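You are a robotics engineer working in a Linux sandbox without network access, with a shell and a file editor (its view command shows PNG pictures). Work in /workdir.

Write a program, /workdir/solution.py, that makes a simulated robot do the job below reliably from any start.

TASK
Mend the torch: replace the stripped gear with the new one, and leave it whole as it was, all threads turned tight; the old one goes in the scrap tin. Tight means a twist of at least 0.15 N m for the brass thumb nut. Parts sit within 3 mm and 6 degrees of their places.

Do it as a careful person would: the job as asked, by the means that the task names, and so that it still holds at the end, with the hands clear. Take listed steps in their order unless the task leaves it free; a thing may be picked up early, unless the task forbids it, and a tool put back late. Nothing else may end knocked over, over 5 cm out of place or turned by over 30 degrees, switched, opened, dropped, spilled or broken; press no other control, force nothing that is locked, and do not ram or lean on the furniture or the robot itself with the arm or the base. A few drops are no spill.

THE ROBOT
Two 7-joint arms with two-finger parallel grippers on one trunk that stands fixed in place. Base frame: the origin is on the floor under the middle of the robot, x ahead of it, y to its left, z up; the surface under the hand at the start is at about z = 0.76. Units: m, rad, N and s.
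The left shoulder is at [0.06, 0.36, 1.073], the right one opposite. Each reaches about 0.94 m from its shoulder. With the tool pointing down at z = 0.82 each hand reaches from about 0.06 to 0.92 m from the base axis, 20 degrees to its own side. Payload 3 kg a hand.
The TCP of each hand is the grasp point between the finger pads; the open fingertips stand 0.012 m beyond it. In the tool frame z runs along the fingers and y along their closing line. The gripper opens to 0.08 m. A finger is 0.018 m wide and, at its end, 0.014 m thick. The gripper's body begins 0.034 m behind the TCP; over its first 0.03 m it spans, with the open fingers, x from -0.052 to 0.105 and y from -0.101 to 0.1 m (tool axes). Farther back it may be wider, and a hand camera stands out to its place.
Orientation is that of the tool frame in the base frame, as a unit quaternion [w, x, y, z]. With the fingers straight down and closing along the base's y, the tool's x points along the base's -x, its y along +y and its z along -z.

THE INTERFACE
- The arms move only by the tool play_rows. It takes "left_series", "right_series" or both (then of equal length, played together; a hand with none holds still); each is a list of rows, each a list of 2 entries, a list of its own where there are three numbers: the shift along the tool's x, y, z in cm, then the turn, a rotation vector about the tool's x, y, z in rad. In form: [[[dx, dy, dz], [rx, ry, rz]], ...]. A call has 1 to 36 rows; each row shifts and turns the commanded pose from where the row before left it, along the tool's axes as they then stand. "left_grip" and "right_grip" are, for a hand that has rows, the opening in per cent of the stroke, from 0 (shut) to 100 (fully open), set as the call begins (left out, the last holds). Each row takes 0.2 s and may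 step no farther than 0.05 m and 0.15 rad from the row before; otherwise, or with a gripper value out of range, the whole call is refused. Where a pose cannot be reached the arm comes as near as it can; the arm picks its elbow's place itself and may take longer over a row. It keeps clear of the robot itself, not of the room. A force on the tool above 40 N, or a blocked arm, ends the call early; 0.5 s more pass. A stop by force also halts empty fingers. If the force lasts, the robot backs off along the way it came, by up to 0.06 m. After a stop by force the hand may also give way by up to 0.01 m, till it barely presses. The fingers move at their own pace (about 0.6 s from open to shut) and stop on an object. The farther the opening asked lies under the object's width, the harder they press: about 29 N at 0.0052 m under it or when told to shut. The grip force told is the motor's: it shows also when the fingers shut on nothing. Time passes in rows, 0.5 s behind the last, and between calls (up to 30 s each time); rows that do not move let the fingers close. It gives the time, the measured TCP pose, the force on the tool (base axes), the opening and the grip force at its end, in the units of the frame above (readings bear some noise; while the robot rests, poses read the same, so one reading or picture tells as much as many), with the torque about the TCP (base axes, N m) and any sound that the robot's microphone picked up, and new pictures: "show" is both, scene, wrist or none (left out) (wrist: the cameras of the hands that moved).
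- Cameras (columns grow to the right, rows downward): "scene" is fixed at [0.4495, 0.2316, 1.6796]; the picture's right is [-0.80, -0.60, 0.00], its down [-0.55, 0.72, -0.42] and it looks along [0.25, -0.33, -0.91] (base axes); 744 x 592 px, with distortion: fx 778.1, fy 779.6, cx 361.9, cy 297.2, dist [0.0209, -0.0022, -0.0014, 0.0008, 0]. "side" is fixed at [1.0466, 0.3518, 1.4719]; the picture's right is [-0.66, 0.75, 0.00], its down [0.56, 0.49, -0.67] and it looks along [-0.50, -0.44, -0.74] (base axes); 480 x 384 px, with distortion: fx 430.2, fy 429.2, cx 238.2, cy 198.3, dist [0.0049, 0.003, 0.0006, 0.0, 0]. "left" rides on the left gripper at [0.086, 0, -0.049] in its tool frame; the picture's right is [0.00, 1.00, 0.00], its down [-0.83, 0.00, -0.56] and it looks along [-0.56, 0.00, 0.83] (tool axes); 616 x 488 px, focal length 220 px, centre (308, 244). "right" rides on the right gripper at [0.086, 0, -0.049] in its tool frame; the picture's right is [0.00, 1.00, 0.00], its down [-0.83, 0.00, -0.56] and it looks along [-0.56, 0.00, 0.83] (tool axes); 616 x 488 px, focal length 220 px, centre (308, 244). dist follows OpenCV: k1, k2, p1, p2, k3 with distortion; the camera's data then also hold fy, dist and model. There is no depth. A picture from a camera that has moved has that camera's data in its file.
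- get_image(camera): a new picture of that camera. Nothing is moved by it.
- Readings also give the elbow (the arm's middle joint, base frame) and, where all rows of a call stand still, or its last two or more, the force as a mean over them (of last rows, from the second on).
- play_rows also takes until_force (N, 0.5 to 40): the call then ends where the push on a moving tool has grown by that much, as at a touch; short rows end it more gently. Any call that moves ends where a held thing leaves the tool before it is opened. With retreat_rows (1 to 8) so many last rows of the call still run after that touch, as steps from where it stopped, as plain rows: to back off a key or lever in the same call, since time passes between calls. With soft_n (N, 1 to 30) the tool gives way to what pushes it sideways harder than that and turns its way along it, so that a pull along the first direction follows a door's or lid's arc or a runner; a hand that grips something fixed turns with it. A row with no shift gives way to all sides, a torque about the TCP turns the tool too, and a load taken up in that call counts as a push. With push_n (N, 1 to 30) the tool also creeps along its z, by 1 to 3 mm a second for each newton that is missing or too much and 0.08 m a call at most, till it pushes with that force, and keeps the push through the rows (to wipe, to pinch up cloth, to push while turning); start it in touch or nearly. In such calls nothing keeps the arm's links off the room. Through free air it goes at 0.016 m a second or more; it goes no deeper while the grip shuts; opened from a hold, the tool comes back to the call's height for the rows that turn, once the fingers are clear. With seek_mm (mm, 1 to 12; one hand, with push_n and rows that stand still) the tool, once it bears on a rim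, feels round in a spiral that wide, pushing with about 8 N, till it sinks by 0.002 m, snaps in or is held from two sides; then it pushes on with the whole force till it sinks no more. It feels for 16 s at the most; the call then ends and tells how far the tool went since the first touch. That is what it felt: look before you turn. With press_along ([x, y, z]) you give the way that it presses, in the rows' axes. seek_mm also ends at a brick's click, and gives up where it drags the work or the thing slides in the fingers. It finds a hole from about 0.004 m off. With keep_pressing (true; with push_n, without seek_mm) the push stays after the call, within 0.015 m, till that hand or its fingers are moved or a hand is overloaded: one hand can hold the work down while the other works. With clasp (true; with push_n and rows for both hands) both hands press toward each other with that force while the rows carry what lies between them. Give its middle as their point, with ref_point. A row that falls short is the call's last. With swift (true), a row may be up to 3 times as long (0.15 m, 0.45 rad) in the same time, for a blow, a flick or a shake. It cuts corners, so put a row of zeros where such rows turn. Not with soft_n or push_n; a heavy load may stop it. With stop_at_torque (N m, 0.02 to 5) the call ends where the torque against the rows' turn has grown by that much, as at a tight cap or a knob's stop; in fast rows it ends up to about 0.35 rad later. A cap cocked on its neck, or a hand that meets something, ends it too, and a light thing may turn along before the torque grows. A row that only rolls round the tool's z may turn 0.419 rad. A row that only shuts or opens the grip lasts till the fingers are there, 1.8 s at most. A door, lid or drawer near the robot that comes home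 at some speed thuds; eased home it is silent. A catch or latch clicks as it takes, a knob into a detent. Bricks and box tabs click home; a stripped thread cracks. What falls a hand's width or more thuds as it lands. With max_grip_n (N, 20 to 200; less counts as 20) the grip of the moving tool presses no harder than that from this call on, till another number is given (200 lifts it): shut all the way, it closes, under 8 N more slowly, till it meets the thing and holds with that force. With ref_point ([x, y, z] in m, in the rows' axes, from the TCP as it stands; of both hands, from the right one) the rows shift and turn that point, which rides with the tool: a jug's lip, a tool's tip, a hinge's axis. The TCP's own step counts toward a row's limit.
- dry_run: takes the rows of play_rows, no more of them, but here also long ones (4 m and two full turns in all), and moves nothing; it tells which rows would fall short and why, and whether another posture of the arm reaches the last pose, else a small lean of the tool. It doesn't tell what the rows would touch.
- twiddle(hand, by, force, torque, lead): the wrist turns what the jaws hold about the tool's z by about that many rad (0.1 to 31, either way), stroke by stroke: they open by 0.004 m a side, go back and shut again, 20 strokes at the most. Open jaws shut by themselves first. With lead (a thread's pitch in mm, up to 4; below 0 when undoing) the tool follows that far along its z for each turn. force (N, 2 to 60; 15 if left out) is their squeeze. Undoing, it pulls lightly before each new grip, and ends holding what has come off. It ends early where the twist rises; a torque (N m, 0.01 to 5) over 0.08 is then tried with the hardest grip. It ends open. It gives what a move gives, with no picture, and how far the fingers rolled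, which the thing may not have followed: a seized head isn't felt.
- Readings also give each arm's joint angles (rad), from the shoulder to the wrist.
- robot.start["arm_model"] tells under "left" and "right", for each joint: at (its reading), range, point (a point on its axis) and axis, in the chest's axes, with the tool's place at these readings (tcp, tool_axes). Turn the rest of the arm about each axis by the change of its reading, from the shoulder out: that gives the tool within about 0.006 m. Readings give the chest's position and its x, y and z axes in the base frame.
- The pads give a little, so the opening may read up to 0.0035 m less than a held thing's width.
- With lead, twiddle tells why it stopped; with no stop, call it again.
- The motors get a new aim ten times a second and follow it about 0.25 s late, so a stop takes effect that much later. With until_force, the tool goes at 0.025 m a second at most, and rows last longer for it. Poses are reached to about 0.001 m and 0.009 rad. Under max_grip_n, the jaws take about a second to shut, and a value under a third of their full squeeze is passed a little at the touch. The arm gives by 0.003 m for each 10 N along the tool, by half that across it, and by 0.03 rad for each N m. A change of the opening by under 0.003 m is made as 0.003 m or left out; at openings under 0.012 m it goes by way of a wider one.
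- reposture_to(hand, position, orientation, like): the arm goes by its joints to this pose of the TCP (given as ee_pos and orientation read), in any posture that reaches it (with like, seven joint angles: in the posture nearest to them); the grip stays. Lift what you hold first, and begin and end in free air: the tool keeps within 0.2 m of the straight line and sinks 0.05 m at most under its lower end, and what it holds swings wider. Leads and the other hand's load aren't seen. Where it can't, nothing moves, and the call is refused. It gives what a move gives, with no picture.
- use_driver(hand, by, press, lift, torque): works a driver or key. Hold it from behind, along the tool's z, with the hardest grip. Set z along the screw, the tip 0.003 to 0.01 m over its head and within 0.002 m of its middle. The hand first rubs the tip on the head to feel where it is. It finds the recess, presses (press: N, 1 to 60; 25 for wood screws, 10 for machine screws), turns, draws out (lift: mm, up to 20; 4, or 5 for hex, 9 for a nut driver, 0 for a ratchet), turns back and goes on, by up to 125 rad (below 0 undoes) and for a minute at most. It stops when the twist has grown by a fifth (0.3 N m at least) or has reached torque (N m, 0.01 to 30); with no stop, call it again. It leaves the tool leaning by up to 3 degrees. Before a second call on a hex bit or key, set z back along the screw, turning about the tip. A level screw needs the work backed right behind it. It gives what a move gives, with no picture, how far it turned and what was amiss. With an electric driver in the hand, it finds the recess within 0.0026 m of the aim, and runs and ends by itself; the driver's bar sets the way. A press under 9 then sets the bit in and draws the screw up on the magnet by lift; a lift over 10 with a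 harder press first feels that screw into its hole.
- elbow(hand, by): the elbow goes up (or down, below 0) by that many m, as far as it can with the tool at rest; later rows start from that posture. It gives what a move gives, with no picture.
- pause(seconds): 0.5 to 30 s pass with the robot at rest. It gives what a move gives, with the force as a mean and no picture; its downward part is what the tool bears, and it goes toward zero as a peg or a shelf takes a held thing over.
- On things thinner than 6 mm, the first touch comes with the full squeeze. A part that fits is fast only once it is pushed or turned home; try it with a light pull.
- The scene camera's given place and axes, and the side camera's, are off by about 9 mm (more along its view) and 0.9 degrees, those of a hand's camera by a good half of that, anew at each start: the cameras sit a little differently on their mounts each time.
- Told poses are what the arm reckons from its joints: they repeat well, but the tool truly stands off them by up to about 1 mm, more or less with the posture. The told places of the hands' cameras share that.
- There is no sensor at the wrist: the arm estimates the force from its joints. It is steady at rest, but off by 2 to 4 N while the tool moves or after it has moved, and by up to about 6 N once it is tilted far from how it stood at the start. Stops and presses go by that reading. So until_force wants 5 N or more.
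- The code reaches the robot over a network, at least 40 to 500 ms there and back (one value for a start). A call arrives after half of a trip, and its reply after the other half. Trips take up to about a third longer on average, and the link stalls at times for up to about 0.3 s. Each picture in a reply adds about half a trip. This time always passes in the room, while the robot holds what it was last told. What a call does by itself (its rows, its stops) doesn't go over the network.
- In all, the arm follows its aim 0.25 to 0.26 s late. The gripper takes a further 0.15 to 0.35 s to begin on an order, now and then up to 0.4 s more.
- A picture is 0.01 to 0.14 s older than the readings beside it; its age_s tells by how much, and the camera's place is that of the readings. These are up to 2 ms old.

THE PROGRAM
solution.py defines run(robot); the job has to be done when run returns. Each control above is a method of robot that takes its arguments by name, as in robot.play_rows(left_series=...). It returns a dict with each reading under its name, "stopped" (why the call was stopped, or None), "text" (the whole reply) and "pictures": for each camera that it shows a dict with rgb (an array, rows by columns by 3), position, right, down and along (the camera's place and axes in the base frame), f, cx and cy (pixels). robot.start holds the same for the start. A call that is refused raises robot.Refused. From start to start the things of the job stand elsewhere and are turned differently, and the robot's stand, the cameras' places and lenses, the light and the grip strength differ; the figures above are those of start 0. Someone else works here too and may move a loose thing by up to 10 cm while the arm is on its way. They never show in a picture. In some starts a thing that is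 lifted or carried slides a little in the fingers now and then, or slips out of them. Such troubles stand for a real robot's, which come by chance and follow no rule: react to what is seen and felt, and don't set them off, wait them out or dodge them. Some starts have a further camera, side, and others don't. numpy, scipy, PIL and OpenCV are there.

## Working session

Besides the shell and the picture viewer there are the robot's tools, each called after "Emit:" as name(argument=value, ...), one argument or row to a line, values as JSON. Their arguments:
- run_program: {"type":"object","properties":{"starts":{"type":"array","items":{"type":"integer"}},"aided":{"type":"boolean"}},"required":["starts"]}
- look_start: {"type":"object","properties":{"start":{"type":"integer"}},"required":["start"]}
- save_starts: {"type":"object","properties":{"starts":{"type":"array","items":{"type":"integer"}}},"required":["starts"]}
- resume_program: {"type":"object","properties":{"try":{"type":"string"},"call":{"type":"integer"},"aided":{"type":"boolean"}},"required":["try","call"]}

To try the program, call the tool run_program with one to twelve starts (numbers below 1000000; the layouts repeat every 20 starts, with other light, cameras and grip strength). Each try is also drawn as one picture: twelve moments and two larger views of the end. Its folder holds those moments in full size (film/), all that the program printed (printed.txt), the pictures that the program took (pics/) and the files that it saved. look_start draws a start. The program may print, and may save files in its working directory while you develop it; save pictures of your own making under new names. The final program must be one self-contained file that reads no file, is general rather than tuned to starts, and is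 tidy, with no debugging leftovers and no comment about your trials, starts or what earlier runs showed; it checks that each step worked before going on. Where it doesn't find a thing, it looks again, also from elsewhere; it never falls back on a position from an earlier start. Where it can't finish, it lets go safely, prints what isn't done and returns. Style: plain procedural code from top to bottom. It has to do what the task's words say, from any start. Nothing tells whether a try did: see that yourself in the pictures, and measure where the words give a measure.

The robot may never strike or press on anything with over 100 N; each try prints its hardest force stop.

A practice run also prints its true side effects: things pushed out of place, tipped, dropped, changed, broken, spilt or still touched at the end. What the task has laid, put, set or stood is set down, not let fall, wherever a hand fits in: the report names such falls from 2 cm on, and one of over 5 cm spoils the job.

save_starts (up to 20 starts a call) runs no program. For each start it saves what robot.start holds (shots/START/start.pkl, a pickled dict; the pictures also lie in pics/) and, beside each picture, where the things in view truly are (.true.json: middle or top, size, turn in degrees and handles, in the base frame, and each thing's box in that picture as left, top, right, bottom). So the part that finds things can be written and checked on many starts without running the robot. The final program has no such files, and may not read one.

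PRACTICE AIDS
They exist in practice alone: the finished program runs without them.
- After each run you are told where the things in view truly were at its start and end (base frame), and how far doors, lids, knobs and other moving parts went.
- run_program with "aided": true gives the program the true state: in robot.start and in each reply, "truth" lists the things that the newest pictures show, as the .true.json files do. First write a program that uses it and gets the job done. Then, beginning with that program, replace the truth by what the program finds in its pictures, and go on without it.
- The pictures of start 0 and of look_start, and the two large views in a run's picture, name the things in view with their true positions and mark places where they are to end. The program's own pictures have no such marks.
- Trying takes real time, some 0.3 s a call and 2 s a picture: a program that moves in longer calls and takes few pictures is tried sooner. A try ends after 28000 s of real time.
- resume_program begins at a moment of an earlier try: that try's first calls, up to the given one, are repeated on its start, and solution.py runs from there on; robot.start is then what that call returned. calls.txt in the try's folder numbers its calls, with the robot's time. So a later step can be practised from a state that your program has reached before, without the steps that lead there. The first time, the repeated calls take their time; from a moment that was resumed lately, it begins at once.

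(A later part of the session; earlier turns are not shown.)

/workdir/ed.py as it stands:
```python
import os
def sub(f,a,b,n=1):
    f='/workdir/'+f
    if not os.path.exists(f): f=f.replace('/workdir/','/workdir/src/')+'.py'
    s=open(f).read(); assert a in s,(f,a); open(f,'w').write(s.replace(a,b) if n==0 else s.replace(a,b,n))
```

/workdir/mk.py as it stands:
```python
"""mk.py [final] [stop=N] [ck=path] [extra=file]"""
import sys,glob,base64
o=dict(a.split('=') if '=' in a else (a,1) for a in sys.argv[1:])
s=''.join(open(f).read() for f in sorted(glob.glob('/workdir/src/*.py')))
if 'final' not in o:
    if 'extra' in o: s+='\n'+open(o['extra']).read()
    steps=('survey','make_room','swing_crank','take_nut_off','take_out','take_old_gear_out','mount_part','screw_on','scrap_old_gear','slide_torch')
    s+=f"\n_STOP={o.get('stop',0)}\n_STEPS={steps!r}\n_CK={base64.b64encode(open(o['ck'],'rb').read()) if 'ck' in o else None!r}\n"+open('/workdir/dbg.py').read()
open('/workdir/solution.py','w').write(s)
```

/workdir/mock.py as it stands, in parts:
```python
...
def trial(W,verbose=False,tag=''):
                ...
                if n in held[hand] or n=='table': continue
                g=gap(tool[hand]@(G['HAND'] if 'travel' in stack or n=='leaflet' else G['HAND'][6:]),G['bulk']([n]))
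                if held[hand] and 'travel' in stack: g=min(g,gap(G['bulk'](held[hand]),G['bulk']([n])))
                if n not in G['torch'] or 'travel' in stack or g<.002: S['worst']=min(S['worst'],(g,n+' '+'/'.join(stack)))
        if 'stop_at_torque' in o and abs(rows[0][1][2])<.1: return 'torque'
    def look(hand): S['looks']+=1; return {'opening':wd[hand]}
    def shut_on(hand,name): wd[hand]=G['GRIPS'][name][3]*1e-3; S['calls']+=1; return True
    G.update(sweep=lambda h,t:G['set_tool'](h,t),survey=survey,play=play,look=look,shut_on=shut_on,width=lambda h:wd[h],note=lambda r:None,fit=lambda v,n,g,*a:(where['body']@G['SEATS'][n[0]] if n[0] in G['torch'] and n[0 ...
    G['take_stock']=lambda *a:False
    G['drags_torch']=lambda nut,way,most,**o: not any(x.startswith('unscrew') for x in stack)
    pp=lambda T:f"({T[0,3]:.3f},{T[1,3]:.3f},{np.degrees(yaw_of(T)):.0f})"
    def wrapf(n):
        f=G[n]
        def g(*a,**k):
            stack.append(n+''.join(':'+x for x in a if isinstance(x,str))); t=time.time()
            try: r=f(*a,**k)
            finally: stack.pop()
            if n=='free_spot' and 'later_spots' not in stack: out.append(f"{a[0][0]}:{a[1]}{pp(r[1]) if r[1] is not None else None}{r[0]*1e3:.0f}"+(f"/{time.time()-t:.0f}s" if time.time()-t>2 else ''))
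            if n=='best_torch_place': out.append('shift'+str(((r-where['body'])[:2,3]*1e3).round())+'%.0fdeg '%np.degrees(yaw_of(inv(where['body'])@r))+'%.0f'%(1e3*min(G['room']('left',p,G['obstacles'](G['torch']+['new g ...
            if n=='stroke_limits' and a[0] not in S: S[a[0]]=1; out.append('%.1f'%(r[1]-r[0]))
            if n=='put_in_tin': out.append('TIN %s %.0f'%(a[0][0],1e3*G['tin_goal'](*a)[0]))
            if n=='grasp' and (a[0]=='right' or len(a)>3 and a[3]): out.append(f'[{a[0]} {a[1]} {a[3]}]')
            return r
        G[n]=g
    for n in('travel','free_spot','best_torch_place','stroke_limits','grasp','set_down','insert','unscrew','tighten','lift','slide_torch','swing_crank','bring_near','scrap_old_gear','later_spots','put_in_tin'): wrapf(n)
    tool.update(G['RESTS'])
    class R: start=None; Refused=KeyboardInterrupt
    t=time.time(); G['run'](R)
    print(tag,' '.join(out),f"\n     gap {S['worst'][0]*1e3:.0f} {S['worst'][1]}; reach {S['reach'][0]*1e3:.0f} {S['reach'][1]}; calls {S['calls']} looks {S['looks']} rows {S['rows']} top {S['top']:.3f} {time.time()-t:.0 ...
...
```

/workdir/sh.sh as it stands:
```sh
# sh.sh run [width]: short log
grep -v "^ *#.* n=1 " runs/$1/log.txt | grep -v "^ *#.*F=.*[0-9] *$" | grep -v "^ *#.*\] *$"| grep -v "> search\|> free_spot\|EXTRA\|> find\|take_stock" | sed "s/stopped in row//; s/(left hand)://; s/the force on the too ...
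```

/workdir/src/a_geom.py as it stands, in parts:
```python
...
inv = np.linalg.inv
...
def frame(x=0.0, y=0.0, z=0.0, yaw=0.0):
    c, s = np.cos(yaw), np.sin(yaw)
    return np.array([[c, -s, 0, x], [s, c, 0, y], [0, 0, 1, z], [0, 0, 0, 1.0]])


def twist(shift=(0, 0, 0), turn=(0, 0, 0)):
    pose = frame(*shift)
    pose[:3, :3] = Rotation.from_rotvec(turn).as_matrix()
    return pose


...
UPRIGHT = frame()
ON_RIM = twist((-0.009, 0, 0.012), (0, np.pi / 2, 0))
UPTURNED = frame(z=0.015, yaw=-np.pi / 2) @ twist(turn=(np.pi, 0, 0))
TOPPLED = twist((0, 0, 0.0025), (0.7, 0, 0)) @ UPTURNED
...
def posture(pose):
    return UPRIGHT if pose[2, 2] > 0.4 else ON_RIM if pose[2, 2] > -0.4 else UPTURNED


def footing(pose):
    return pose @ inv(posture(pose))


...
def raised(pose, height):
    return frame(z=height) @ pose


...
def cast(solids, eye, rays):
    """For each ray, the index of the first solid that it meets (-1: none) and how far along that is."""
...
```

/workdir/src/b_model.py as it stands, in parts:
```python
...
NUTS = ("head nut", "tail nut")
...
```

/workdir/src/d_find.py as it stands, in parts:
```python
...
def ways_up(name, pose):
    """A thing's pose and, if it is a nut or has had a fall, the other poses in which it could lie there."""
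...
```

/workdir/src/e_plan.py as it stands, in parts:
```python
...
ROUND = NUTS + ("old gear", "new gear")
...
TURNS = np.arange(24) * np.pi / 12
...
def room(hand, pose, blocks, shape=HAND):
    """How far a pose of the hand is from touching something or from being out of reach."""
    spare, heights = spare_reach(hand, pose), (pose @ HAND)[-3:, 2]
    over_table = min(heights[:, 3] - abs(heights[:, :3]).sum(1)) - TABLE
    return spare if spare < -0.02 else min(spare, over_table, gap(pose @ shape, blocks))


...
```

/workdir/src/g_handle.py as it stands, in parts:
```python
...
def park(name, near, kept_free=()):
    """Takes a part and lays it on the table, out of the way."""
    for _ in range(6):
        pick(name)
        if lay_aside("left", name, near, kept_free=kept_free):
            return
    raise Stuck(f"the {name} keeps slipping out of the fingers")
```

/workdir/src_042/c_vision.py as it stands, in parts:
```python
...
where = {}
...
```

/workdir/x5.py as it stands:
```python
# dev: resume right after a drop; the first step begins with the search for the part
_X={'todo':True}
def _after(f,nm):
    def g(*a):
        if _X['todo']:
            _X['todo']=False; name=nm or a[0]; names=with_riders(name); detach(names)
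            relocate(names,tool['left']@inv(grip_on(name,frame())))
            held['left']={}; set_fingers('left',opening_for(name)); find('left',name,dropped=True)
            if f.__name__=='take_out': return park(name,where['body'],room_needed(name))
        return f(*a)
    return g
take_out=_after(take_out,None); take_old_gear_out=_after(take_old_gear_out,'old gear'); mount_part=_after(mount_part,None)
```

```bash
cd /workdir && bash sh.sh 046_start117 | tail -32; cat > /tmp/e.py <<'E'
from ed import sub
sub('e_plan','''    for turn in TURNS:
        for length in np.arange(1, 9) * 0.015:
            shift = frame(length * np.cos(turn), length * np.sin(turn))
''','''    centre = frame(*where[name][:2, 3])
    for way, curl in product(TURNS, [0] if name in ROUND else [0, -8, 8]):
        for length in np.arange(1, 9) * 0.015:
            shift = centre @ frame(length * np.cos(way), length * np.sin(way), 0, curl * length) @ inv(centre)
''')
sub('e_plan','"""The straight shift of a touched part over the table that leaves most room to grip it, and that room."""','"""The shift of a touched part over the table that leaves most room to grip it, as (room, shift)."""')
sub('e_plan','''best = max(best, (min(spare, 0.005) - 0.02 * length, shift), key=lambda way: way[0])''','''best = max(best, (min(spare, 0.005) - 0.02 * length - 1e-5 * abs(curl), shift), key=lambda drag: drag[0])''')
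E
PYTHONPATH=. python3 /tmp/e.py; export OMP_NUM_THREADS=1; (python3 t32.py 0 & python3 t32.py 1; wait)
```

```text
< find True 1s
< grasp True 7s
> lift left bridge
look@267 held bridge err [ 1.5 -1.2 -0.7] -0.3 w=0.0109
fit@267 bridge q=0.83 (598.6 354.6 779.4 y-32.3) err [ 0.6 -1.4 -0.6] -0.3
< lift True 3s
> lay_aside left bridge (598.7 355.3 759.7 y-32.4) 0.0000 0.0000 []
< free_spot [0.0100, (624.1 347.7 760.0 y0.0)] 0s
> set_down left bridge (624.1 347.7 760.0 y0.0)
look@269 held bridge err [ 0.4 -1.3 -0.7] -0.3 w=0.0109
fit@269 bridge q=0.91 (623.3 347.6 790.3 y-0.2) err [ 0.3 -1.4 -0.7] -0.2
fit@269 tail nut q=1.00 (608.8 407.9 759.6 y0.0) err [-0.2 -1.1 -0.4] 
< set_down True 11s
< lay_aside True 11s
> grasp left bridge
fit@274 bridge q=1.00 (625.0 347.3 759.4 y0.3) err [ 1. -0.7 -0.6] 0.3
< find True 1s
< grasp True 5s
> lift left bridge
look@279 held bridge err [ 1.2 -1.2 -0.9] 0.3 w=0.0112
fit@279 bridge q=0.77 (624.2 348.1 779.3 y0.5) err [ 0.2 -0.9 -0.7] 0.5
< lift True 3s
> lay_aside left bridge (575.6 148.4 759.8 y-67.3)
< free_spot [0.0100, (624.1 347.7 760.0 y0.0)] 1s
> set_down left bridge (624.1 347.7 760.0 y0.0)
look@281 held bridge err [ 0.1 -1.1 0.4] -0.0 tilt 1 w=0.0112
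fit@281 bridge q=0.90 (624.1 346.9 790.3 y-0.1) err [ 0.1 -1.1 0.3] -0.1 tilt 1
fit@281 tail nut q=1.00 (608.5 408.1 759.6 y0.0) err [-0.5 -0.9 -0.4] 
< set_down True 8s
< lay_aside True 9s
< take_out None 70s
ck8 take_out bridge call 284 t=635 real=657
('bridge', 'drop') 55 <-3: [0.36 0.04] <-6 [0.18 0.04] <-11 [0.07 0.04]
('bridge', 'moved') 55 <-3: [0.11 0.  ] <-6 [0.09 0.  ] <-11 [0.02 0.  ]
('head nut', 'drop') 55 <-3: [0.25 0.09] <-6 [0.16 0.05] <-11 [0.07 0.04]
('head nut', 'moved') 55 <-3: [0.09 0.  ] <-6 [0.05 0.  ] <-11 [0. 0.]
[182  37   1] 2.7863333225250244
('bridge', 'drop') 55 <-3: [0.51 0.07] <-6 [0.38 0.07] <-11 [0.2  0.05]
('bridge', 'moved') 55 <-3: [0.22 0.  ] <-6 [0.18 0.  ] <-11 [0.09 0.  ]
('head nut', 'drop') 55 <-3: [0.31 0.15] <-6 [0.27 0.13] <-11 [0.16 0.11]
('head nut', 'moved') 55 <-3: [0.07 0.04] <-6 [0.05 0.04] <-11 [0.04 0.02]
[170  47   3] 5.2259135246276855
```

```bash
cd /workdir && cat > /tmp/e.py <<'E'
from ed import sub
sub('e_plan','''    centre = frame(*where[name][:2, 3])
    for way, curl in product(TURNS, [0] if name in ROUND else [0, -8, 8]):
        for length in np.arange(1, 9) * 0.015:
            shift = centre @ frame(length * np.cos(way), length * np.sin(way), 0, curl * length) @ inv(centre)
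''','''    for way in TURNS:
        for length in np.arange(1, 9) * 0.015:
            shift = frame(length * np.cos(way), length * np.sin(way))
''')
sub('e_plan',' - 1e-5 * abs(curl)','')
E
PYTHONPATH=. python3 /tmp/e.py; python3 mk.py extra=x5.py ck=runs/042_start118/ck7.pkl stop=8
```

```text
(no output)
```

Emit:
resume_program(
  try="042_start118",
  call=261,
  aided=true,
)

```text
start 118: the program ran to its end; ended at 727 s after 74 calls; force stops 0; side effects: none; picture: runs/047_start118/film.png
truly, at the start (base frame, m): torch body middle [0.756, 0.085, 0.792], turned -114.0 degrees; new gear middle [0.755, -0.131, 0.769], turned -90.0 degrees; torch cover middle [0.745, 0.06, 0.798], turned -114.0 degrees; brass thumb nut middle [0.77, 0.115, 0.818], turned -114.0 degrees; brass thumb nut middle [0.713, -0.012, 0.818], turned -114.0 degrees; torch crank middle [0.728, 0.022, 0.842], turned -114.0 degrees; scrap top [0.846, -0.28, 0.764], turned 162.0 degrees; scrap tin middle [0.846, -0.28, 0.771], turned 162.0 degrees; dial middle [0.97, 0.32, 0.808], turned to 0.0 degrees (shut 0.0, open 355.0); kitchen timer middle [0.97, 0.32, 0.777], turned -110.0 degrees
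truly, at the end (base frame, m): torch body middle [0.762, 0.075, 0.792], turned -106.0 degrees; small white gear middle [0.765, 0.086, 0.781], turned -106.0 degrees; new gear middle [0.684, -0.089, 0.769], turned -88.0 degrees; blue gear bridge middle [0.698, 0.332, 0.767], turned 90.0 degrees; torch cover middle [0.759, 0.253, 0.786], turned 180.0 degrees; brass thumb nut middle [0.773, 0.352, 0.767], turned 85.0 degrees; brass thumb nut middle [0.671, 0.104, 0.767], turned 76.0 degrees; torch crank middle [0.735, 0.237, 0.826], turned -82.0 degrees; stripped gear middle [0.757, 0.059, 0.781], turned -106.0 degrees; scrap top [0.846, -0.28, 0.764], turned 162.0 degrees; dial middle [0.97, 0.32, 0.808], turned to 0.0 degrees (shut 0.0, open 355.0); kitchen timer middle [0.97, 0.32, 0.777], turned -110.0 degrees; leaflet middle [0.944, 0.008, 0.905], turned -91.0 degrees; butter dish lid middle [1.11, 0.17, 0.804], turned 100.0 degrees; butter dish middle [1.11, 0.17, 0.768], turned 100.0 degrees
truly, parts that move: dial turns from 0 (shut) to 355 (open) degrees: 0 at the start, 0 to 0 on the way, 0 at the end
```

```bash
cd /workdir && bash sh.sh 047_start118 | grep -v "^fit.*\(nut\|cover\|gear\)" | head -44; python3 mk.py extra=x5.py ck=runs/042_start103/ck9.pkl stop=10
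```

```text
> take_out bridge
< search_fallen [(705.3 175.7 775.0 y-127.4 T180), 0.8609] 5s
< find False 5s
> park bridge (749.6 51.9 759.6 y-104.2) [arr, arr, arr]
> pick bridge
> bring_near bridge (705.3 175.7 775.0 y-127.4 T180)
> drag_out bridge
> best_touch bridge
< best_touch [-0.0032, left, (702.2 173.9 788.3 y-150.0 T163)] 0s
> best_drag left bridge (702.2 173.9 788.3 y-150.0 T163)
< best_drag [-0.0110, (-0.0 -60.0 0.0 y0.0)] 0s
fit@256 bridge q=0.43 (707.9 176.9 773.8 y-132.5 T180) err [0.9 0.9 1.8] 173.5 tilt 173
< find True 1s
#258 [550] l n=9 uf (705.7 175.5 790.8 y30.1 T17) F=[2.3, 3.4, 2.1] w=0.0 STOP: 7 TOUCH
#259 [551] l n=5 uf (705.5 175.1 790.8 y30.0 T17) F=[2.3, 3.2, 1.3] w=0.0 STOP: 3 TOUCH
fit@261 bridge q=0.64 (703.0 123.0 773.8 y-113.6 T180) err [-0.1 2. 1.8] 173.4 tilt 174
< find True 1s
< drag_out True 19s
> bring_near bridge (703.0 123.0 773.8 y-113.6 T180)
> drag_out bridge
> best_touch bridge
< best_touch [0.0077, left, (700.7 122.4 786.8 y15.0 T169)] 0s
> best_drag left bridge (700.7 122.4 786.8 y15.0 T169)
< best_drag [-0.0002, (-3.9 -14.5 0.0 y0.0)] 0s
fit@263 bridge q=0.81 (702.5 121.3 777.5 y-105.0 T180) err [-0.5 0.3 5.5] -178.0 tilt 174
< find True 1s
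#265 [569] l n=9 uf (701.3 120.0 790.6 y-165.0 T12) F=[1.3, 1.1, 1.1] w=0.0 STOP: 7 TOUCH
#266 [570] l n=5 uf (701.3 120.5 790.6 y-165.0 T11) F=[1.0, 1.0, 0.8] w=0.0 STOP: 3 TOUCH
fit@268 bridge q=0.83 (698.6 107.3 777.5 y-105.9 T180) err [-0.4 0.3 5.5] -177.9 tilt 174
< find True 1s
< drag_out True 13s
> bring_near bridge (698.6 107.3 777.5 y-105.9 T180)
> drag_out bridge
< drag_out False 0s
< free_spot [0.0074, (713.2 331.8 760.0 y-90.0)] 1s
> grasp left bridge 0.0000 0.3000
fit@270 bridge q=0.64 (695.0 107.7 774.9 y-107.3 T180) err [-4. 0.7 2.9] -179.3 tilt 174
< find True 1s
< grasp True 7s
> lift left bridge
look@275 held bridge err [-3.9 0.4 2.9] -179.2 tilt 174 w=0.0373
fit@275 bridge q=0.51 (695.0 108.0 793.5 y-107.2 T180) err [-4. 0.1 1.5] -179.2 tilt 174
< lift True 2s
> lay_aside left bridge (698.6 107.3 777.5 y-105.9 T180) 0.0000 0.3000 []
```

Emit:
resume_program(
  try="042_start103",
  call=386,
  aided=true,
)

```text
start 103: the program ran to its end; ended at 1174 s after 69 calls; force stops 0; side effects: none; picture: runs/048_start103/film.png
truly, at the start (base frame, m): torch body middle [0.641, 0.174, 0.792], turned -102.0 degrees; new gear middle [0.686, 0.003, 0.769], turned -155.0 degrees; torch cover middle [0.635, 0.148, 0.798], turned -102.0 degrees; brass thumb nut middle [0.647, 0.206, 0.818], turned -102.0 degrees; brass thumb nut middle [0.619, 0.07, 0.818], turned -102.0 degrees; torch crank middle [0.627, 0.107, 0.842], turned -102.0 degrees; scrap top [0.684, -0.121, 0.764], turned -79.0 degrees; scrap tin middle [0.684, -0.121, 0.771], turned -79.0 degrees; dial middle [0.87, 0.47, 0.808], turned to 0.0 degrees (shut 0.0, open 355.0); leaflet middle [0.816, 0.108, 0.905], turned -88.0 degrees; kitchen timer middle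 [0.87, 0.47, 0.777], turned -110.0 degrees
truly, at the end (base frame, m): torch body middle [0.649, 0.176, 0.792], turned -89.0 degrees; small white gear middle [0.649, 0.186, 0.781], turned -88.0 degrees; new gear middle [0.691, 0.038, 0.771], turned 105.0 degrees; blue gear bridge middle [0.58, 0.116, 0.767], turned -180.0 degrees; torch cover middle [0.594, -0.104, 0.786], turned -90.0 degrees; brass thumb nut middle [0.58, 0.356, 0.767], turned 43.0 degrees; brass thumb nut middle [0.669, 0.396, 0.767], turned 162.0 degrees; torch crank middle [0.609, -0.128, 0.826], turned 10.0 degrees; stripped gear middle [0.609, 0.418, 0.769], turned -81.0 degrees; scrap top [0.684, -0.121, 0.764], turned -79.0 degrees
truly, parts that move: dial turns from 0 (shut) to 355 (open) degrees: 0 at the start, 0 to 0 on the way, 0 at the end
Stopped: the new gear lies where no hand can get at it. Not done: change the gear, close the torch, scrap the old gear, put the torch back.
```

```bash
cd /workdir && bash sh.sh 048_start103 | grep -v "^fit.*\(nut\|cover\|tin \|bridge\)" | head -60
```

```text
> mount_part new gear
< search_fallen [(703.9 9.1 775.4 y-15.0 T138), 0.7585] 71s
< find False 71s
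> pick new gear
> bring_near new gear (703.9 9.1 775.4 y-15.0 T138)
> drag_out new gear
> best_touch new gear
< best_touch [0.0100, left, (703.9 9.1 801.0 y180.0 T180)] 0s
> best_drag left new gear (703.9 9.1 801.0 y180.0 T180)
< best_drag [-0.0026, (-115.9 31.1 0.0 y0.0)] 1s
fit@371 new gear q=0.48 (697.1 8.4 781.8 y-15.0 T138) err [ -3.8 -27.6 22.7] tilt 137
< search_fallen [(740.3 1.7 773.8 y15.0 T139), 0.9513] 17s
< find False 19s
< drag_out True 36s
> bring_near new gear (740.3 1.7 773.8 y15.0 T139)
> drag_out new gear
> best_touch new gear
< best_touch [-0.0042, left, (736.8 1.7 801.8 y180.0 T163)] 0s
> best_drag left new gear (736.8 1.7 801.8 y180.0 T163)
< best_drag [-0.0067, (-101.4 27.2 0.0 y0.0)] 1s
fit@377 new gear q=0.48 (752.3 -1.8 763.7 y15.0 T139) err [ 51.5 -40.1 4.3] tilt 137
< search_fallen [(737.8 -32.0 790.8 y44.1 T144), 0.8984] 22s
< find False 24s
< drag_out True 33s
> bring_near new gear (737.8 -32.0 790.8 y44.1 T144)
> drag_out new gear
> best_touch new gear
< best_touch [0.0040, left, (734.2 -32.0 818.4 y180.0 T163)] 0s
> best_drag left new gear (734.2 -32.0 818.4 y180.0 T163)
< best_drag [0.0038, (-52.0 30.0 0.0 y0.0)] 2s
fit@383 new gear q=0.35 (734.8 -59.5 781.7 y126.9 T36) err [ 43.8 -97.5 33.7] tilt 137
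< search_fallen [(744.7 -8.1 770.5 y14.2 T138), 0.9498] 15s
< find False 16s
< drag_out True 29s
> bring_near new gear (744.7 -8.1 770.5 y14.2 T138)
> drag_out new gear
> best_touch new gear
< best_touch [-0.0093, left, (741.2 -8.1 798.2 y180.0 T163)] 0s
> best_drag left new gear (741.2 -8.1 798.2 y180.0 T163)
< best_drag [-0.0067, (-90.0 0.0 0.0 y0.0)] 1s
fit@389 new gear q=0.41 (749.2 -4.7 766.6 y14.2 T138) err [ 48.2 -43.5 7.4] tilt 137
< search_fallen [(741.4 -21.5 775.1 y-68.2 T146), 0.9668] 8s
< find False 9s
< drag_out True 18s
> bring_near new gear (741.4 -21.5 775.1 y-68.2 T146)
> drag_out new gear
> best_touch new gear
< best_touch [-0.0044, left, (737.8 -21.5 802.7 y180.0 T163)] 0s
> best_drag left new gear (737.8 -21.5 802.7 y180.0 T163)
< best_drag [0.0038, (-58.0 15.5 0.0 y0.0)] 1s
fit@395 new gear q=0.57 (747.9 -21.3 771.6 y-68.2 T146) err [ 48.6 -59.1 11.1] tilt 137
< search_fallen [(741.0 -1.0 760.0 y-68.3), 0.7994] 62s
< search [(713.5 -38.1 775.0 y-59.8 T180), 0.6562] 8s
< search [(713.1 8.9 775.0 y-59.8 T180), 0.7143] 7s
< search [(743.4 -124.1 775.0 y-59.8 T180), 0.5833] 7s
< search [(712.4 -30.3 775.0 y-59.8 T180), 0.5714] 10s
< search [(833.8 -130.3 775.0 y-59.8 T180), 0.6250] 8s
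< search [(715.2 -10.7 775.0 y-59.8 T180), 0.6061] 8s
< find False 159s
< drag_out True 165s
```

```bash
cd /workdir && cp src_042/b_model.py src/b_model.py && cat > /tmp/e.py <<'E'
from ed import sub
sub('a_geom','''TOPPLED = twist((0, 0, 0.0025), (0.7, 0, 0)) @ UPTURNED
''','')
sub('a_geom','''in which a small part can''','''in which a nut or the bridge can''')
sub('g_handle','''        place = raised(above, -min(cast(ground, above[:3, 3], np.array([[0, 0, -1.0]]))[1][0], 0.1))
        guesses += ways_up(name, place) + [place @ frame(yaw=way) @ TOPPLED for way in TURNS[::4] if "gear" in name]
''','''        drop = min(cast(ground, above[:3, 3], np.array([[0, 0, -1.0]]))[1][0], 0.1)
        guesses += ways_up(name, raised(above, -drop))
''')
sub('d_find','''    """A thing's pose and, if it is a nut or has had a fall, the other poses in which it could lie there."""
    if name in NUTS:
        lies = [UPRIGHT, UPTURNED] + [frame(yaw=turn) @ ON_RIM for turn in TURNS[::4]]
    elif name not in fallen or name == "cover":
        lies = [posture(pose)]
    elif name == "bridge":
        lies = [frame(yaw=turn) @ lie for turn in (0, np.pi / 2) for lie in (UPTURNED, UPRIGHT)]
    else:
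        lies = [UPRIGHT, UPTURNED]
    return [footing(pose) @ lie for lie in lies]
''','''    """A thing's pose and, for a nut or the fallen bridge, the other poses in which it could lie there."""
    if name in NUTS:
        lies = [UPRIGHT, UPTURNED] + [frame(yaw=turn) @ ON_RIM for turn in TURNS[::4]]
    elif name == "bridge" and name in fallen:
        lies = [frame(yaw=turn) @ lie for turn in (0, np.pi / 2) for lie in (UPTURNED, UPRIGHT)]
    else:
        return [pose]
    return [footing(pose) @ lie for lie in lies]
''')
sub('e_plan','''# A gear or the bridge that lies upside down is gripped across its plate instead.''','''# When the bridge lies upside down, it is gripped across its plate instead.''')
sub('e_plan','''PLATE_GRIP if name not in NUTS and posture''','''PLATE_GRIP if name == "bridge" and posture''')
sub('h_steps','''        if posture(where["old gear"]) is UPTURNED:
            park("old gear", where["tin"])
''','')
E
PYTHONPATH=. python3 /tmp/e.py; sed -n 48,72p src/g_handle.py; python3 mk.py extra=x5.py ck=runs/042_start113/ck8.pkl stop=9
```

```text
def search_fallen(hand, names):
    """Looks from two places for a part that may be back in its seat, or lie on other things and aslant, near where
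    it was last. Gives its pose and the share found."""
    name, start = names[0], tool[hand]
    views = []
    for back, rise in ((0, 0.03), (0.07, 0.05)):
        move(hand, frame(-back, 0, rise) @ start)
        views.append(look(hand))
    others = {thing: pose for thing, pose in where.items() if thing not in names}
    ground = [solid for thing, pose in others.items() for solid in placed(pose, SOLIDS[thing])]
    last, seat = level(where[name]), seat_of(name)
    guesses = [seat] if distance(last, level(seat)) < 0.04 else []
    shifts = sorted(product(np.arange(-5, 6) * max(LOOKS[name][2] / 3, 0.01), repeat=2), key=np.linalg.norm)
    for shift, turn in product(shifts[:97], [0]) if name in ROUND else product(shifts[:61], [0, -0.4, 0.4, -0.8, 0.8]):
        above = frame(*shift, 0.1) @ last @ frame(yaw=turn)
        drop = min(cast(ground, above[:3, 3], np.array([[0, 0, -1.0]]))[1][0], 0.1)
        guesses += ways_up(name, raised(above, -drop))
    best = where[name], 0.0
    for guess in guesses:
        slack = np.maximum(resting(name, guess), [0.02, 0.02, 0.02, 0.3, 0.3, 0])
        pose, share = fit(views, [name], guess, slack, (24, 16, 10, 6, 3, 2)[name in ROUND:])
        if guess is not seat:
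            share *= min(min(in_sight(view, name, pose, others) for view in views) / 0.5, 1)
            share *= (0.8 + 0.2 * footing(pose)[2, 2]) * (name == "cover" or is_vacant(pose, others))
        best = max(best, (settled(pose), share), key=lambda result: result[1])
```

Emit:
resume_program(
  try="042_start113",
  call=291,
  aided=true,
)

```text
start 113: the program ran to its end; ended at 719 s after 51 calls; force stops 0; side effects: none; picture: runs/049_start113/film.png
truly, at the start (base frame, m): torch body middle [0.636, 0.167, 0.792], turned -105.0 degrees; new gear middle [0.69, -0.068, 0.769], turned -95.0 degrees; torch cover middle [0.628, 0.141, 0.798], turned -105.0 degrees; brass thumb nut middle [0.644, 0.198, 0.818], turned -105.0 degrees; brass thumb nut middle [0.607, 0.064, 0.818], turned -105.0 degrees; torch crank middle [0.617, 0.1, 0.842], turned -105.0 degrees; scrap top [0.619, -0.167, 0.764], turned 101.0 degrees; scrap tin middle [0.619, -0.167, 0.771], turned 101.0 degrees; leaflet middle [0.835, 0.141, 0.905], turned -93.0 degrees
truly, at the end (base frame, m): torch body middle [0.637, 0.166, 0.792], turned -97.0 degrees; small white gear middle [0.638, 0.176, 0.781], turned -96.0 degrees; new gear middle [0.69, -0.068, 0.769], turned -95.0 degrees; blue gear bridge middle [0.715, 0.107, 0.767], turned -1.0 degrees; torch cover middle [0.655, 0.348, 0.786], turned -180.0 degrees; brass thumb nut middle [0.639, 0.427, 0.767], turned 130.0 degrees; brass thumb nut middle [0.579, -0.013, 0.767], turned 155.0 degrees; torch crank middle [0.628, 0.332, 0.826], turned -91.0 degrees; stripped gear middle [0.617, -0.162, 0.773], turned -135.0 degrees; scrap top [0.619, -0.167, 0.764], turned 101.0 degrees; scrap tin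 middle [0.619, -0.167, 0.771], turned 101.0 degrees; pepper mill middle [0.97, -0.15, 0.85], turned 90.0 degrees; leaflet middle [0.835, 0.141, 0.905], turned -93.0 degrees; salt shaker middle [0.99, -0.07, 0.804], turned 90.0 degrees; sugar bowl lid middle [0.98, -0.35, 0.836], turned 90.0 degrees; sugar bowl middle [0.98, -0.35, 0.792], turned 90.0 degrees
truly, parts that move: dial turns from 0 (shut) to 355 (open) degrees: 0 at the start, 0 to 0 on the way, 0 at the end
```

```bash
cd /workdir && bash sh.sh 049_start113 | grep -v "^fit.*\(nut\|cover\|tin \|bridge\)" | head -50
```

```text
> take_old_gear_out
< search_fallen [(674.1 64.3 775.5 y-82.5 T17), 0.3985] 11s
< search [(675.4 134.4 760.0 y-83.7), 0.6250] 4s
< search [(693.5 137.0 760.0 y-83.7), 0.7273] 5s
< search [(696.3 139.8 760.0 y-83.7), 0.5385] 4s
< search [(723.2 121.4 760.0 y-83.7), 0.5000] 5s
< search [(695.2 144.4 760.0 y-83.7), 0.6250] 4s
< search [(674.6 132.1 760.0 y-83.7), 0.6429] 4s
< find False 66s
> pick old gear
> bring_near old gear (693.5 137.0 760.0 y-83.7)
> drag_out old gear
< drag_out False 0s
< free_spot [0.0100, (653.8 -12.1 760.0 y-90.0)] 1s
> grasp left old gear 1.3090 -0.1000
fit@300 old gear q=0.46 (690.3 138.0 760.0 y-83.7) err [7.3 0. 1. ] tilt 26
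< find True 1s
#302 [671] l n=8 uf (693.0 137.8 784.9 y-8.5) F=[-1.2, 0.4, 0.1] w=0.0241 STOP: 8 TOUCH
< grasp True 10s
> lift left old gear
look@305 held old gear err [ 7.1 -0.9 0.4] tilt 25 w=0.0115
fit@305 old gear q=0.34 (690.1 138.1 776.9 y-83.6) err [ 7.1 -0.9 -2.1] tilt 25
< lift True 3s
> lay_aside left old gear (693.5 137.0 760.0 y-83.7) 1.3090 -0.1000 []
< free_spot [0.0100, (653.8 -12.1 760.0 y-90.0)] 2s
> set_down left old gear (653.8 -12.1 760.0 y-90.0)
look@307 held old gear err [ 6.7 -2.1 0.6] tilt 25 w=0.0115
fit@307 old gear q=0.39 (653.7 -12.1 792.6 y-90.1) err [ 6.7 -2.1 3.6] tilt 25
fit@307 new gear q=0.91 (688.2 -67.2 760.0 y-0.0) err [-1.8 0.8 0. ] 
#308 [683] l n=8 uf (655.6 -12.6 785.2 y-15.0) F=[-1.2, 1.1, -0.1] w=0.0115 STOP: 8 TOUCH
< set_down True 10s
< lay_aside True 12s
> grasp left old gear
fit@312 old gear q=0.22 (652.9 -18.9 760.0 y-30.1) err [ 8.9 -15.9 0. ] 
< search_fallen [(645.0 -3.1 760.0 y-30.2), 0.8476] 4s
< find False 5s
< grasp False 6s
> grasp left old gear
fit@318 old gear q=0.92 (644.1 -3.3 760.0 y-30.2) err [ 0.1 -0.3 -0. ] 
< find True 1s
< grasp True 5s
> lift left old gear
look@323 held old gear err [-0.6 -0.2 0. ] w=0.0119
fit@323 old gear q=0.39 (643.4 -2.2 781.1 y-30.1) err [-0.6 -0.2 1.1] 
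< lift True 3s
> put_in_tin left 0 0
look@325 held old gear err [-1. -0.7 -0.1] w=0.0119
fit@325 old gear q=0.47 (617.0 -163.7 814.3 y-45.2) err [-1. -0.7 0.3] 
look@326 held old gear err [-1. -0.7 -0.2] w=0.0119
< find True 2s
```

```bash
cd /workdir && cat mockall.sh && sed -i "s/G\['take_stock'\]=lambda \*a:False/G['take_stock']=lambda *a:False\n    G['fit_nearby']=lambda v,n,p:G['fit']([v],n,p)/" mock.py && sed -i "s/'later_spots','put_in_tin'): wrapf/'later_spots','put_in_tin','best_drag'): wrapf/; s/            if n=='put_in_tin'/            if n=='best_drag': out.append('DRAG')\n            if n=='put_in_tin'/" mock.py && export OMP_NUM_THREADS=1 && timeout 560 bash mockall.sh 2>&1 | cut -c1-200 | tail -45
```

```text
export OMP_NUM_THREADS=1; (python3 mock.py 0 1 2 3 4 5 6 7 8 9 > /tmp/m1 2>&1 & python3 mock.py 10 11 12 13 14 15 16 17 18 19 > /tmp/m2 2>&1; wait); cat /tmp/m1 /tmp/m2 | sed 's/l://g; s/0\.\([0-9][0-9][0-9]\)/\1/g; s/ nut//g; s/ gear//g; s/grasp:left://g'
0 shift[-18.   0.]-11deg 26 4.6 tail(718,297,60)10 4.6 head(763,297,0)10/2s cover(703,217,0)10 cover(703,217,0)10 bridge(657,-123,-90)10 bridge(657,-123,-90)10 old(658,297,-60)10 [left old -0.3] TIN l
     gap 4 crank cover; reach 16 scrap_old_gear/put_in_tin:left/set_down:left:old; calls 345 looks 116 rows 2236 top 114 24s
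1 shift[-36.   9.]-0deg 39 r:new(728,-049,-120)9/3s [right new -0.1] r:new(728,-049,-120)9/3s 4.6 tail(713,-089,60)3 4.6 head(790,411,90)4 cover(805,331,180)10 cover(805,331,180)10 bridge(745,431,-30)
     gap 4 crank cover; reach -4 scrap_old_gear/put_in_tin:right/traveright; calls 366 looks 122 rows 2591 top 114 30s
2 shift[0. 0.]-0deg 37 4.6 tail(594,-020,60)9 4.6 head(610,440,60)10 cover(640,360,-120)10 cover(640,360,-120)10 bridge(624,020,-120)10 bridge(624,020,-120)10 TIN l 20 Done. 
     gap 4 leaflet new; reach 38 set_down:left:tail; calls 322 looks 109 rows 2035 top 092 12s
3 shift[0. 0.]-0deg 22 4.6 tail(579,-081,60)8 4.6 head(714,419,60)10 cover(639,419,-90)10 cover(639,419,-90)10 bridge(609,-021,-60)10 bridge(609,-021,-60)10 TIN l 16 Done. 
     gap 4 crank cover; reach 16 put_in_tin:left/set_down:left:old; calls 322 looks 109 rows 2064 top 260 19s
4 shift[-36.   0.]-0deg 23 new(639,-132,-90)10 [left new -0.3] new(639,-132,-90)10 4.6 tail(579,-111,60)9 4.6 head(640,328,60)10 cover(640,248,0)2 cover(640,248,0)2 bridge(699,-072,0)8 bridge(699,-072
     gap 4 crank cover; reach 17 bring_near:new/new/traveleft; calls 356 looks 119 rows 2341 top 092 18s
5 shift[-45.   0.]0deg 42 4.6 tail(580,-112,30)10 4.6 head(702,348,0)10 cover(657,288,-60)9 cover(657,288,-60)9 bridge(640,-092,-60)10 bridge(640,-092,-60)10 TIN l 18 Done. 
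     gap 4 crank cover; reach 20 put_in_tin:left/set_down:left:old/traveleft; calls 336 looks 113 rows 2119 top 092 13s
6 shift[0. 0.]0deg 48 4.6 tail(628,048,60)10 4.6 head(763,047,0)10/2s cover(705,428,180)10 cover(705,428,180)10 bridge(689,068,-120)10 bridge(689,068,-120)10 TIN l 17 Done. 
     gap 4 crank cover; reach 17 put_in_tin:left/set_down:left:old; calls 322 looks 109 rows 2045 top 111 14s
7 shift[-18.   0.]0deg 34 4.6 tail(699,117,0)9 4.6 head(699,057,0)10/3s cover(654,497,180)4 cover(654,497,180)4 bridge(714,257,0)7 bridge(714,257,0)7 TIN l 20 Done. 
     gap 4 crank cover; reach 28 set_down:left:cover/traveleft; calls 336 looks 113 rows 2159 top 111 21s
8 shift[-9.  0.]0deg 26 4.6 tail(706,056,30)10 4.6 head(781,496,90)10 cover(706,136,0)8 cover(706,136,0)8 bridge(631,256,0)10 bridge(631,256,0)10 old(661,-084,-90)10 [right old 0.0] TIN r 20 Done. 
     gap 4 crank cover; reach 49 traveright; calls 339 looks 114 rows 2199 top 092 12s
9 shift[-18.   0.]-0deg 24 new(694,-022,-150)10 new(694,-022,-150)10 4.6 tail(739,418,60)10 4.6 head(754,458,60)10 cover(754,338,180)9 cover(754,338,180)9 bridge(679,138,180)9 bridge(679,138,180)9 old
     gap 4 crank cover; reach -7 slide_torch/head/traveleft/traveright; calls 356 looks 119 rows 2370 top 104 18s
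10 shift[-27.   9.]-11deg 51 new(668,048,150)10 [left new -0.3] new(668,048,150)10 4.6 tail(608,088,60)9 4.6 head(743,388,90)10 cover(668,368,-60)10 cover(668,368,-60)10 bridge(728,228,0)9 bridge(728,
     gap 3 leaflet head/traveleft; reach 7 put_in_tin:left/set_down:left:old; calls 345 looks 116 rows 2156 top 099 19s
11 shift[-27.   0.]-11deg 33 new(653,-032,-120)10 [left new -0.3] new(653,-032,-120)10 4.6 tail(593,-032,30)10 4.6 head(638,408,60)10 cover(653,328,0)9 cover(653,328,0)9 bridge(578,068,0)10 bridge(578
     gap 4 crank cover; reach 27 set_down:left:old; calls 356 looks 119 rows 2289 top 092 17s
12 shift[0. 0.]-0deg 38 r:new(629,-051,180)10 [right new 0.1] r:new(629,-051,180)10 4.6 tail(614,-131,0)7 4.6 head(733,369,90)6 cover(703,309,180)6 cover(703,309,180)6 bridge(734,-031,0)10 bridge(734,
     gap 4 crank cover; reach 12 put_in_tin:left/set_down:left:old; calls 332 looks 112 rows 2187 top 092 22s
13 shift[0. 0.]-0deg 47 4.6 tail(594,-030,60)10 4.6 head(640,430,60)10 cover(655,350,180)10 cover(655,350,180)10 bridge(699,110,0)9 bridge(699,110,0)9 TIN l 20 Done. 
     gap 4 crank cover; reach 35 put_in_tin:left/set_down:left:old; calls 322 looks 109 rows 2086 top 092 12s
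14 shift[0. 0.]0deg 55 new(765,080,-60)10 [left new -0.5] new(765,080,-60)10 4.6 tail(750,520,60)10/2s 4.6 head(810,520,90)10 cover(795,440,180)10 cover(795,440,180)10 bridge(750,020,-90)9 bridge(750,
     gap 4 crank cover; reach 13 set_down:left:old; calls 341 looks 115 rows 2261 top 104 22s
15 shift[-27.   0.]0deg 24 new(680,110,150)8 new(680,110,150)8 4.6 tail(665,-070,0)7 4.6 head(755,410,60)10 cover(755,330,0)9 cover(755,330,0)9 bridge(710,-010,-90)9 bridge(710,-010,-90)9 old(710,-070
     gap 4 crank cover; reach 4 slide_torch/head/traveleft/traveright; calls 356 looks 119 rows 2306 top 092 16s
16 shift[-9.  0.]11deg 22 r:new(735,-040,30)10 [right new -0.4] r:new(735,-040,30)10 4.6 tail(675,-000,30)10 4.6 head(705,400,60)10 cover(750,340,-150)10 cover(750,340,-150)10 bridge(690,120,180)10 br
     gap 4 crank cover; reach 12 slide_torch/head/traveleft/traveright; calls 357 looks 119 rows 2360 top 092 16s
17 shift[-36.  27.]0deg 18 r:new(635,-072,-90)9 [right new 0.0] r:new(635,-072,-90)9 4.6 tail(604,408,0)9 4.6 head(574,368,-90)10 cover(605,-212,-90)10 cover(605,-212,-90)10 bridge(619,008,0)7 bridge(
     gap 4 crank cover; reach 1 traveleft; calls 357 looks 119 rows 2425 top 111 18s
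18 shift[0. 0.]-0deg 38 r:new(685,-090,-90)10/2s [right new 0.0] r:new(685,-090,-90)10/2s 4.6 tail(685,170,-30)7 4.6 head(775,390,60)9 cover(760,270,180)10 cover(760,270,180)10 bridge(715,350,-90)10 b
     gap 4 crank cover; reach -2 traveright; calls 351 looks 118 rows 2377 top 114 29s
19 shift[-18.   0.]-0deg 28 new(746,-020,30)10 [left new -0.2] new(746,-020,30)10 4.6 tail(776,020,60)4 4.6 head(716,-080,0)7 cover(791,480,180)3 cover(791,480,180)3 bridge(731,120,180)7 bridge(731,12
     gap 4 crank cover; reach -1 traveleft; calls 345 looks 116 rows 2254 top 104 19s
```

```bash
cd /workdir && cat /tmp/m1 /tmp/m2 | grep -c Done; cat /tmp/m1 /tmp/m2 | grep -c DRAG; rm -rf src_049; cp -r src src_049; python3 mk.py extra=x4.py stop=13
```

```text
20
0
```

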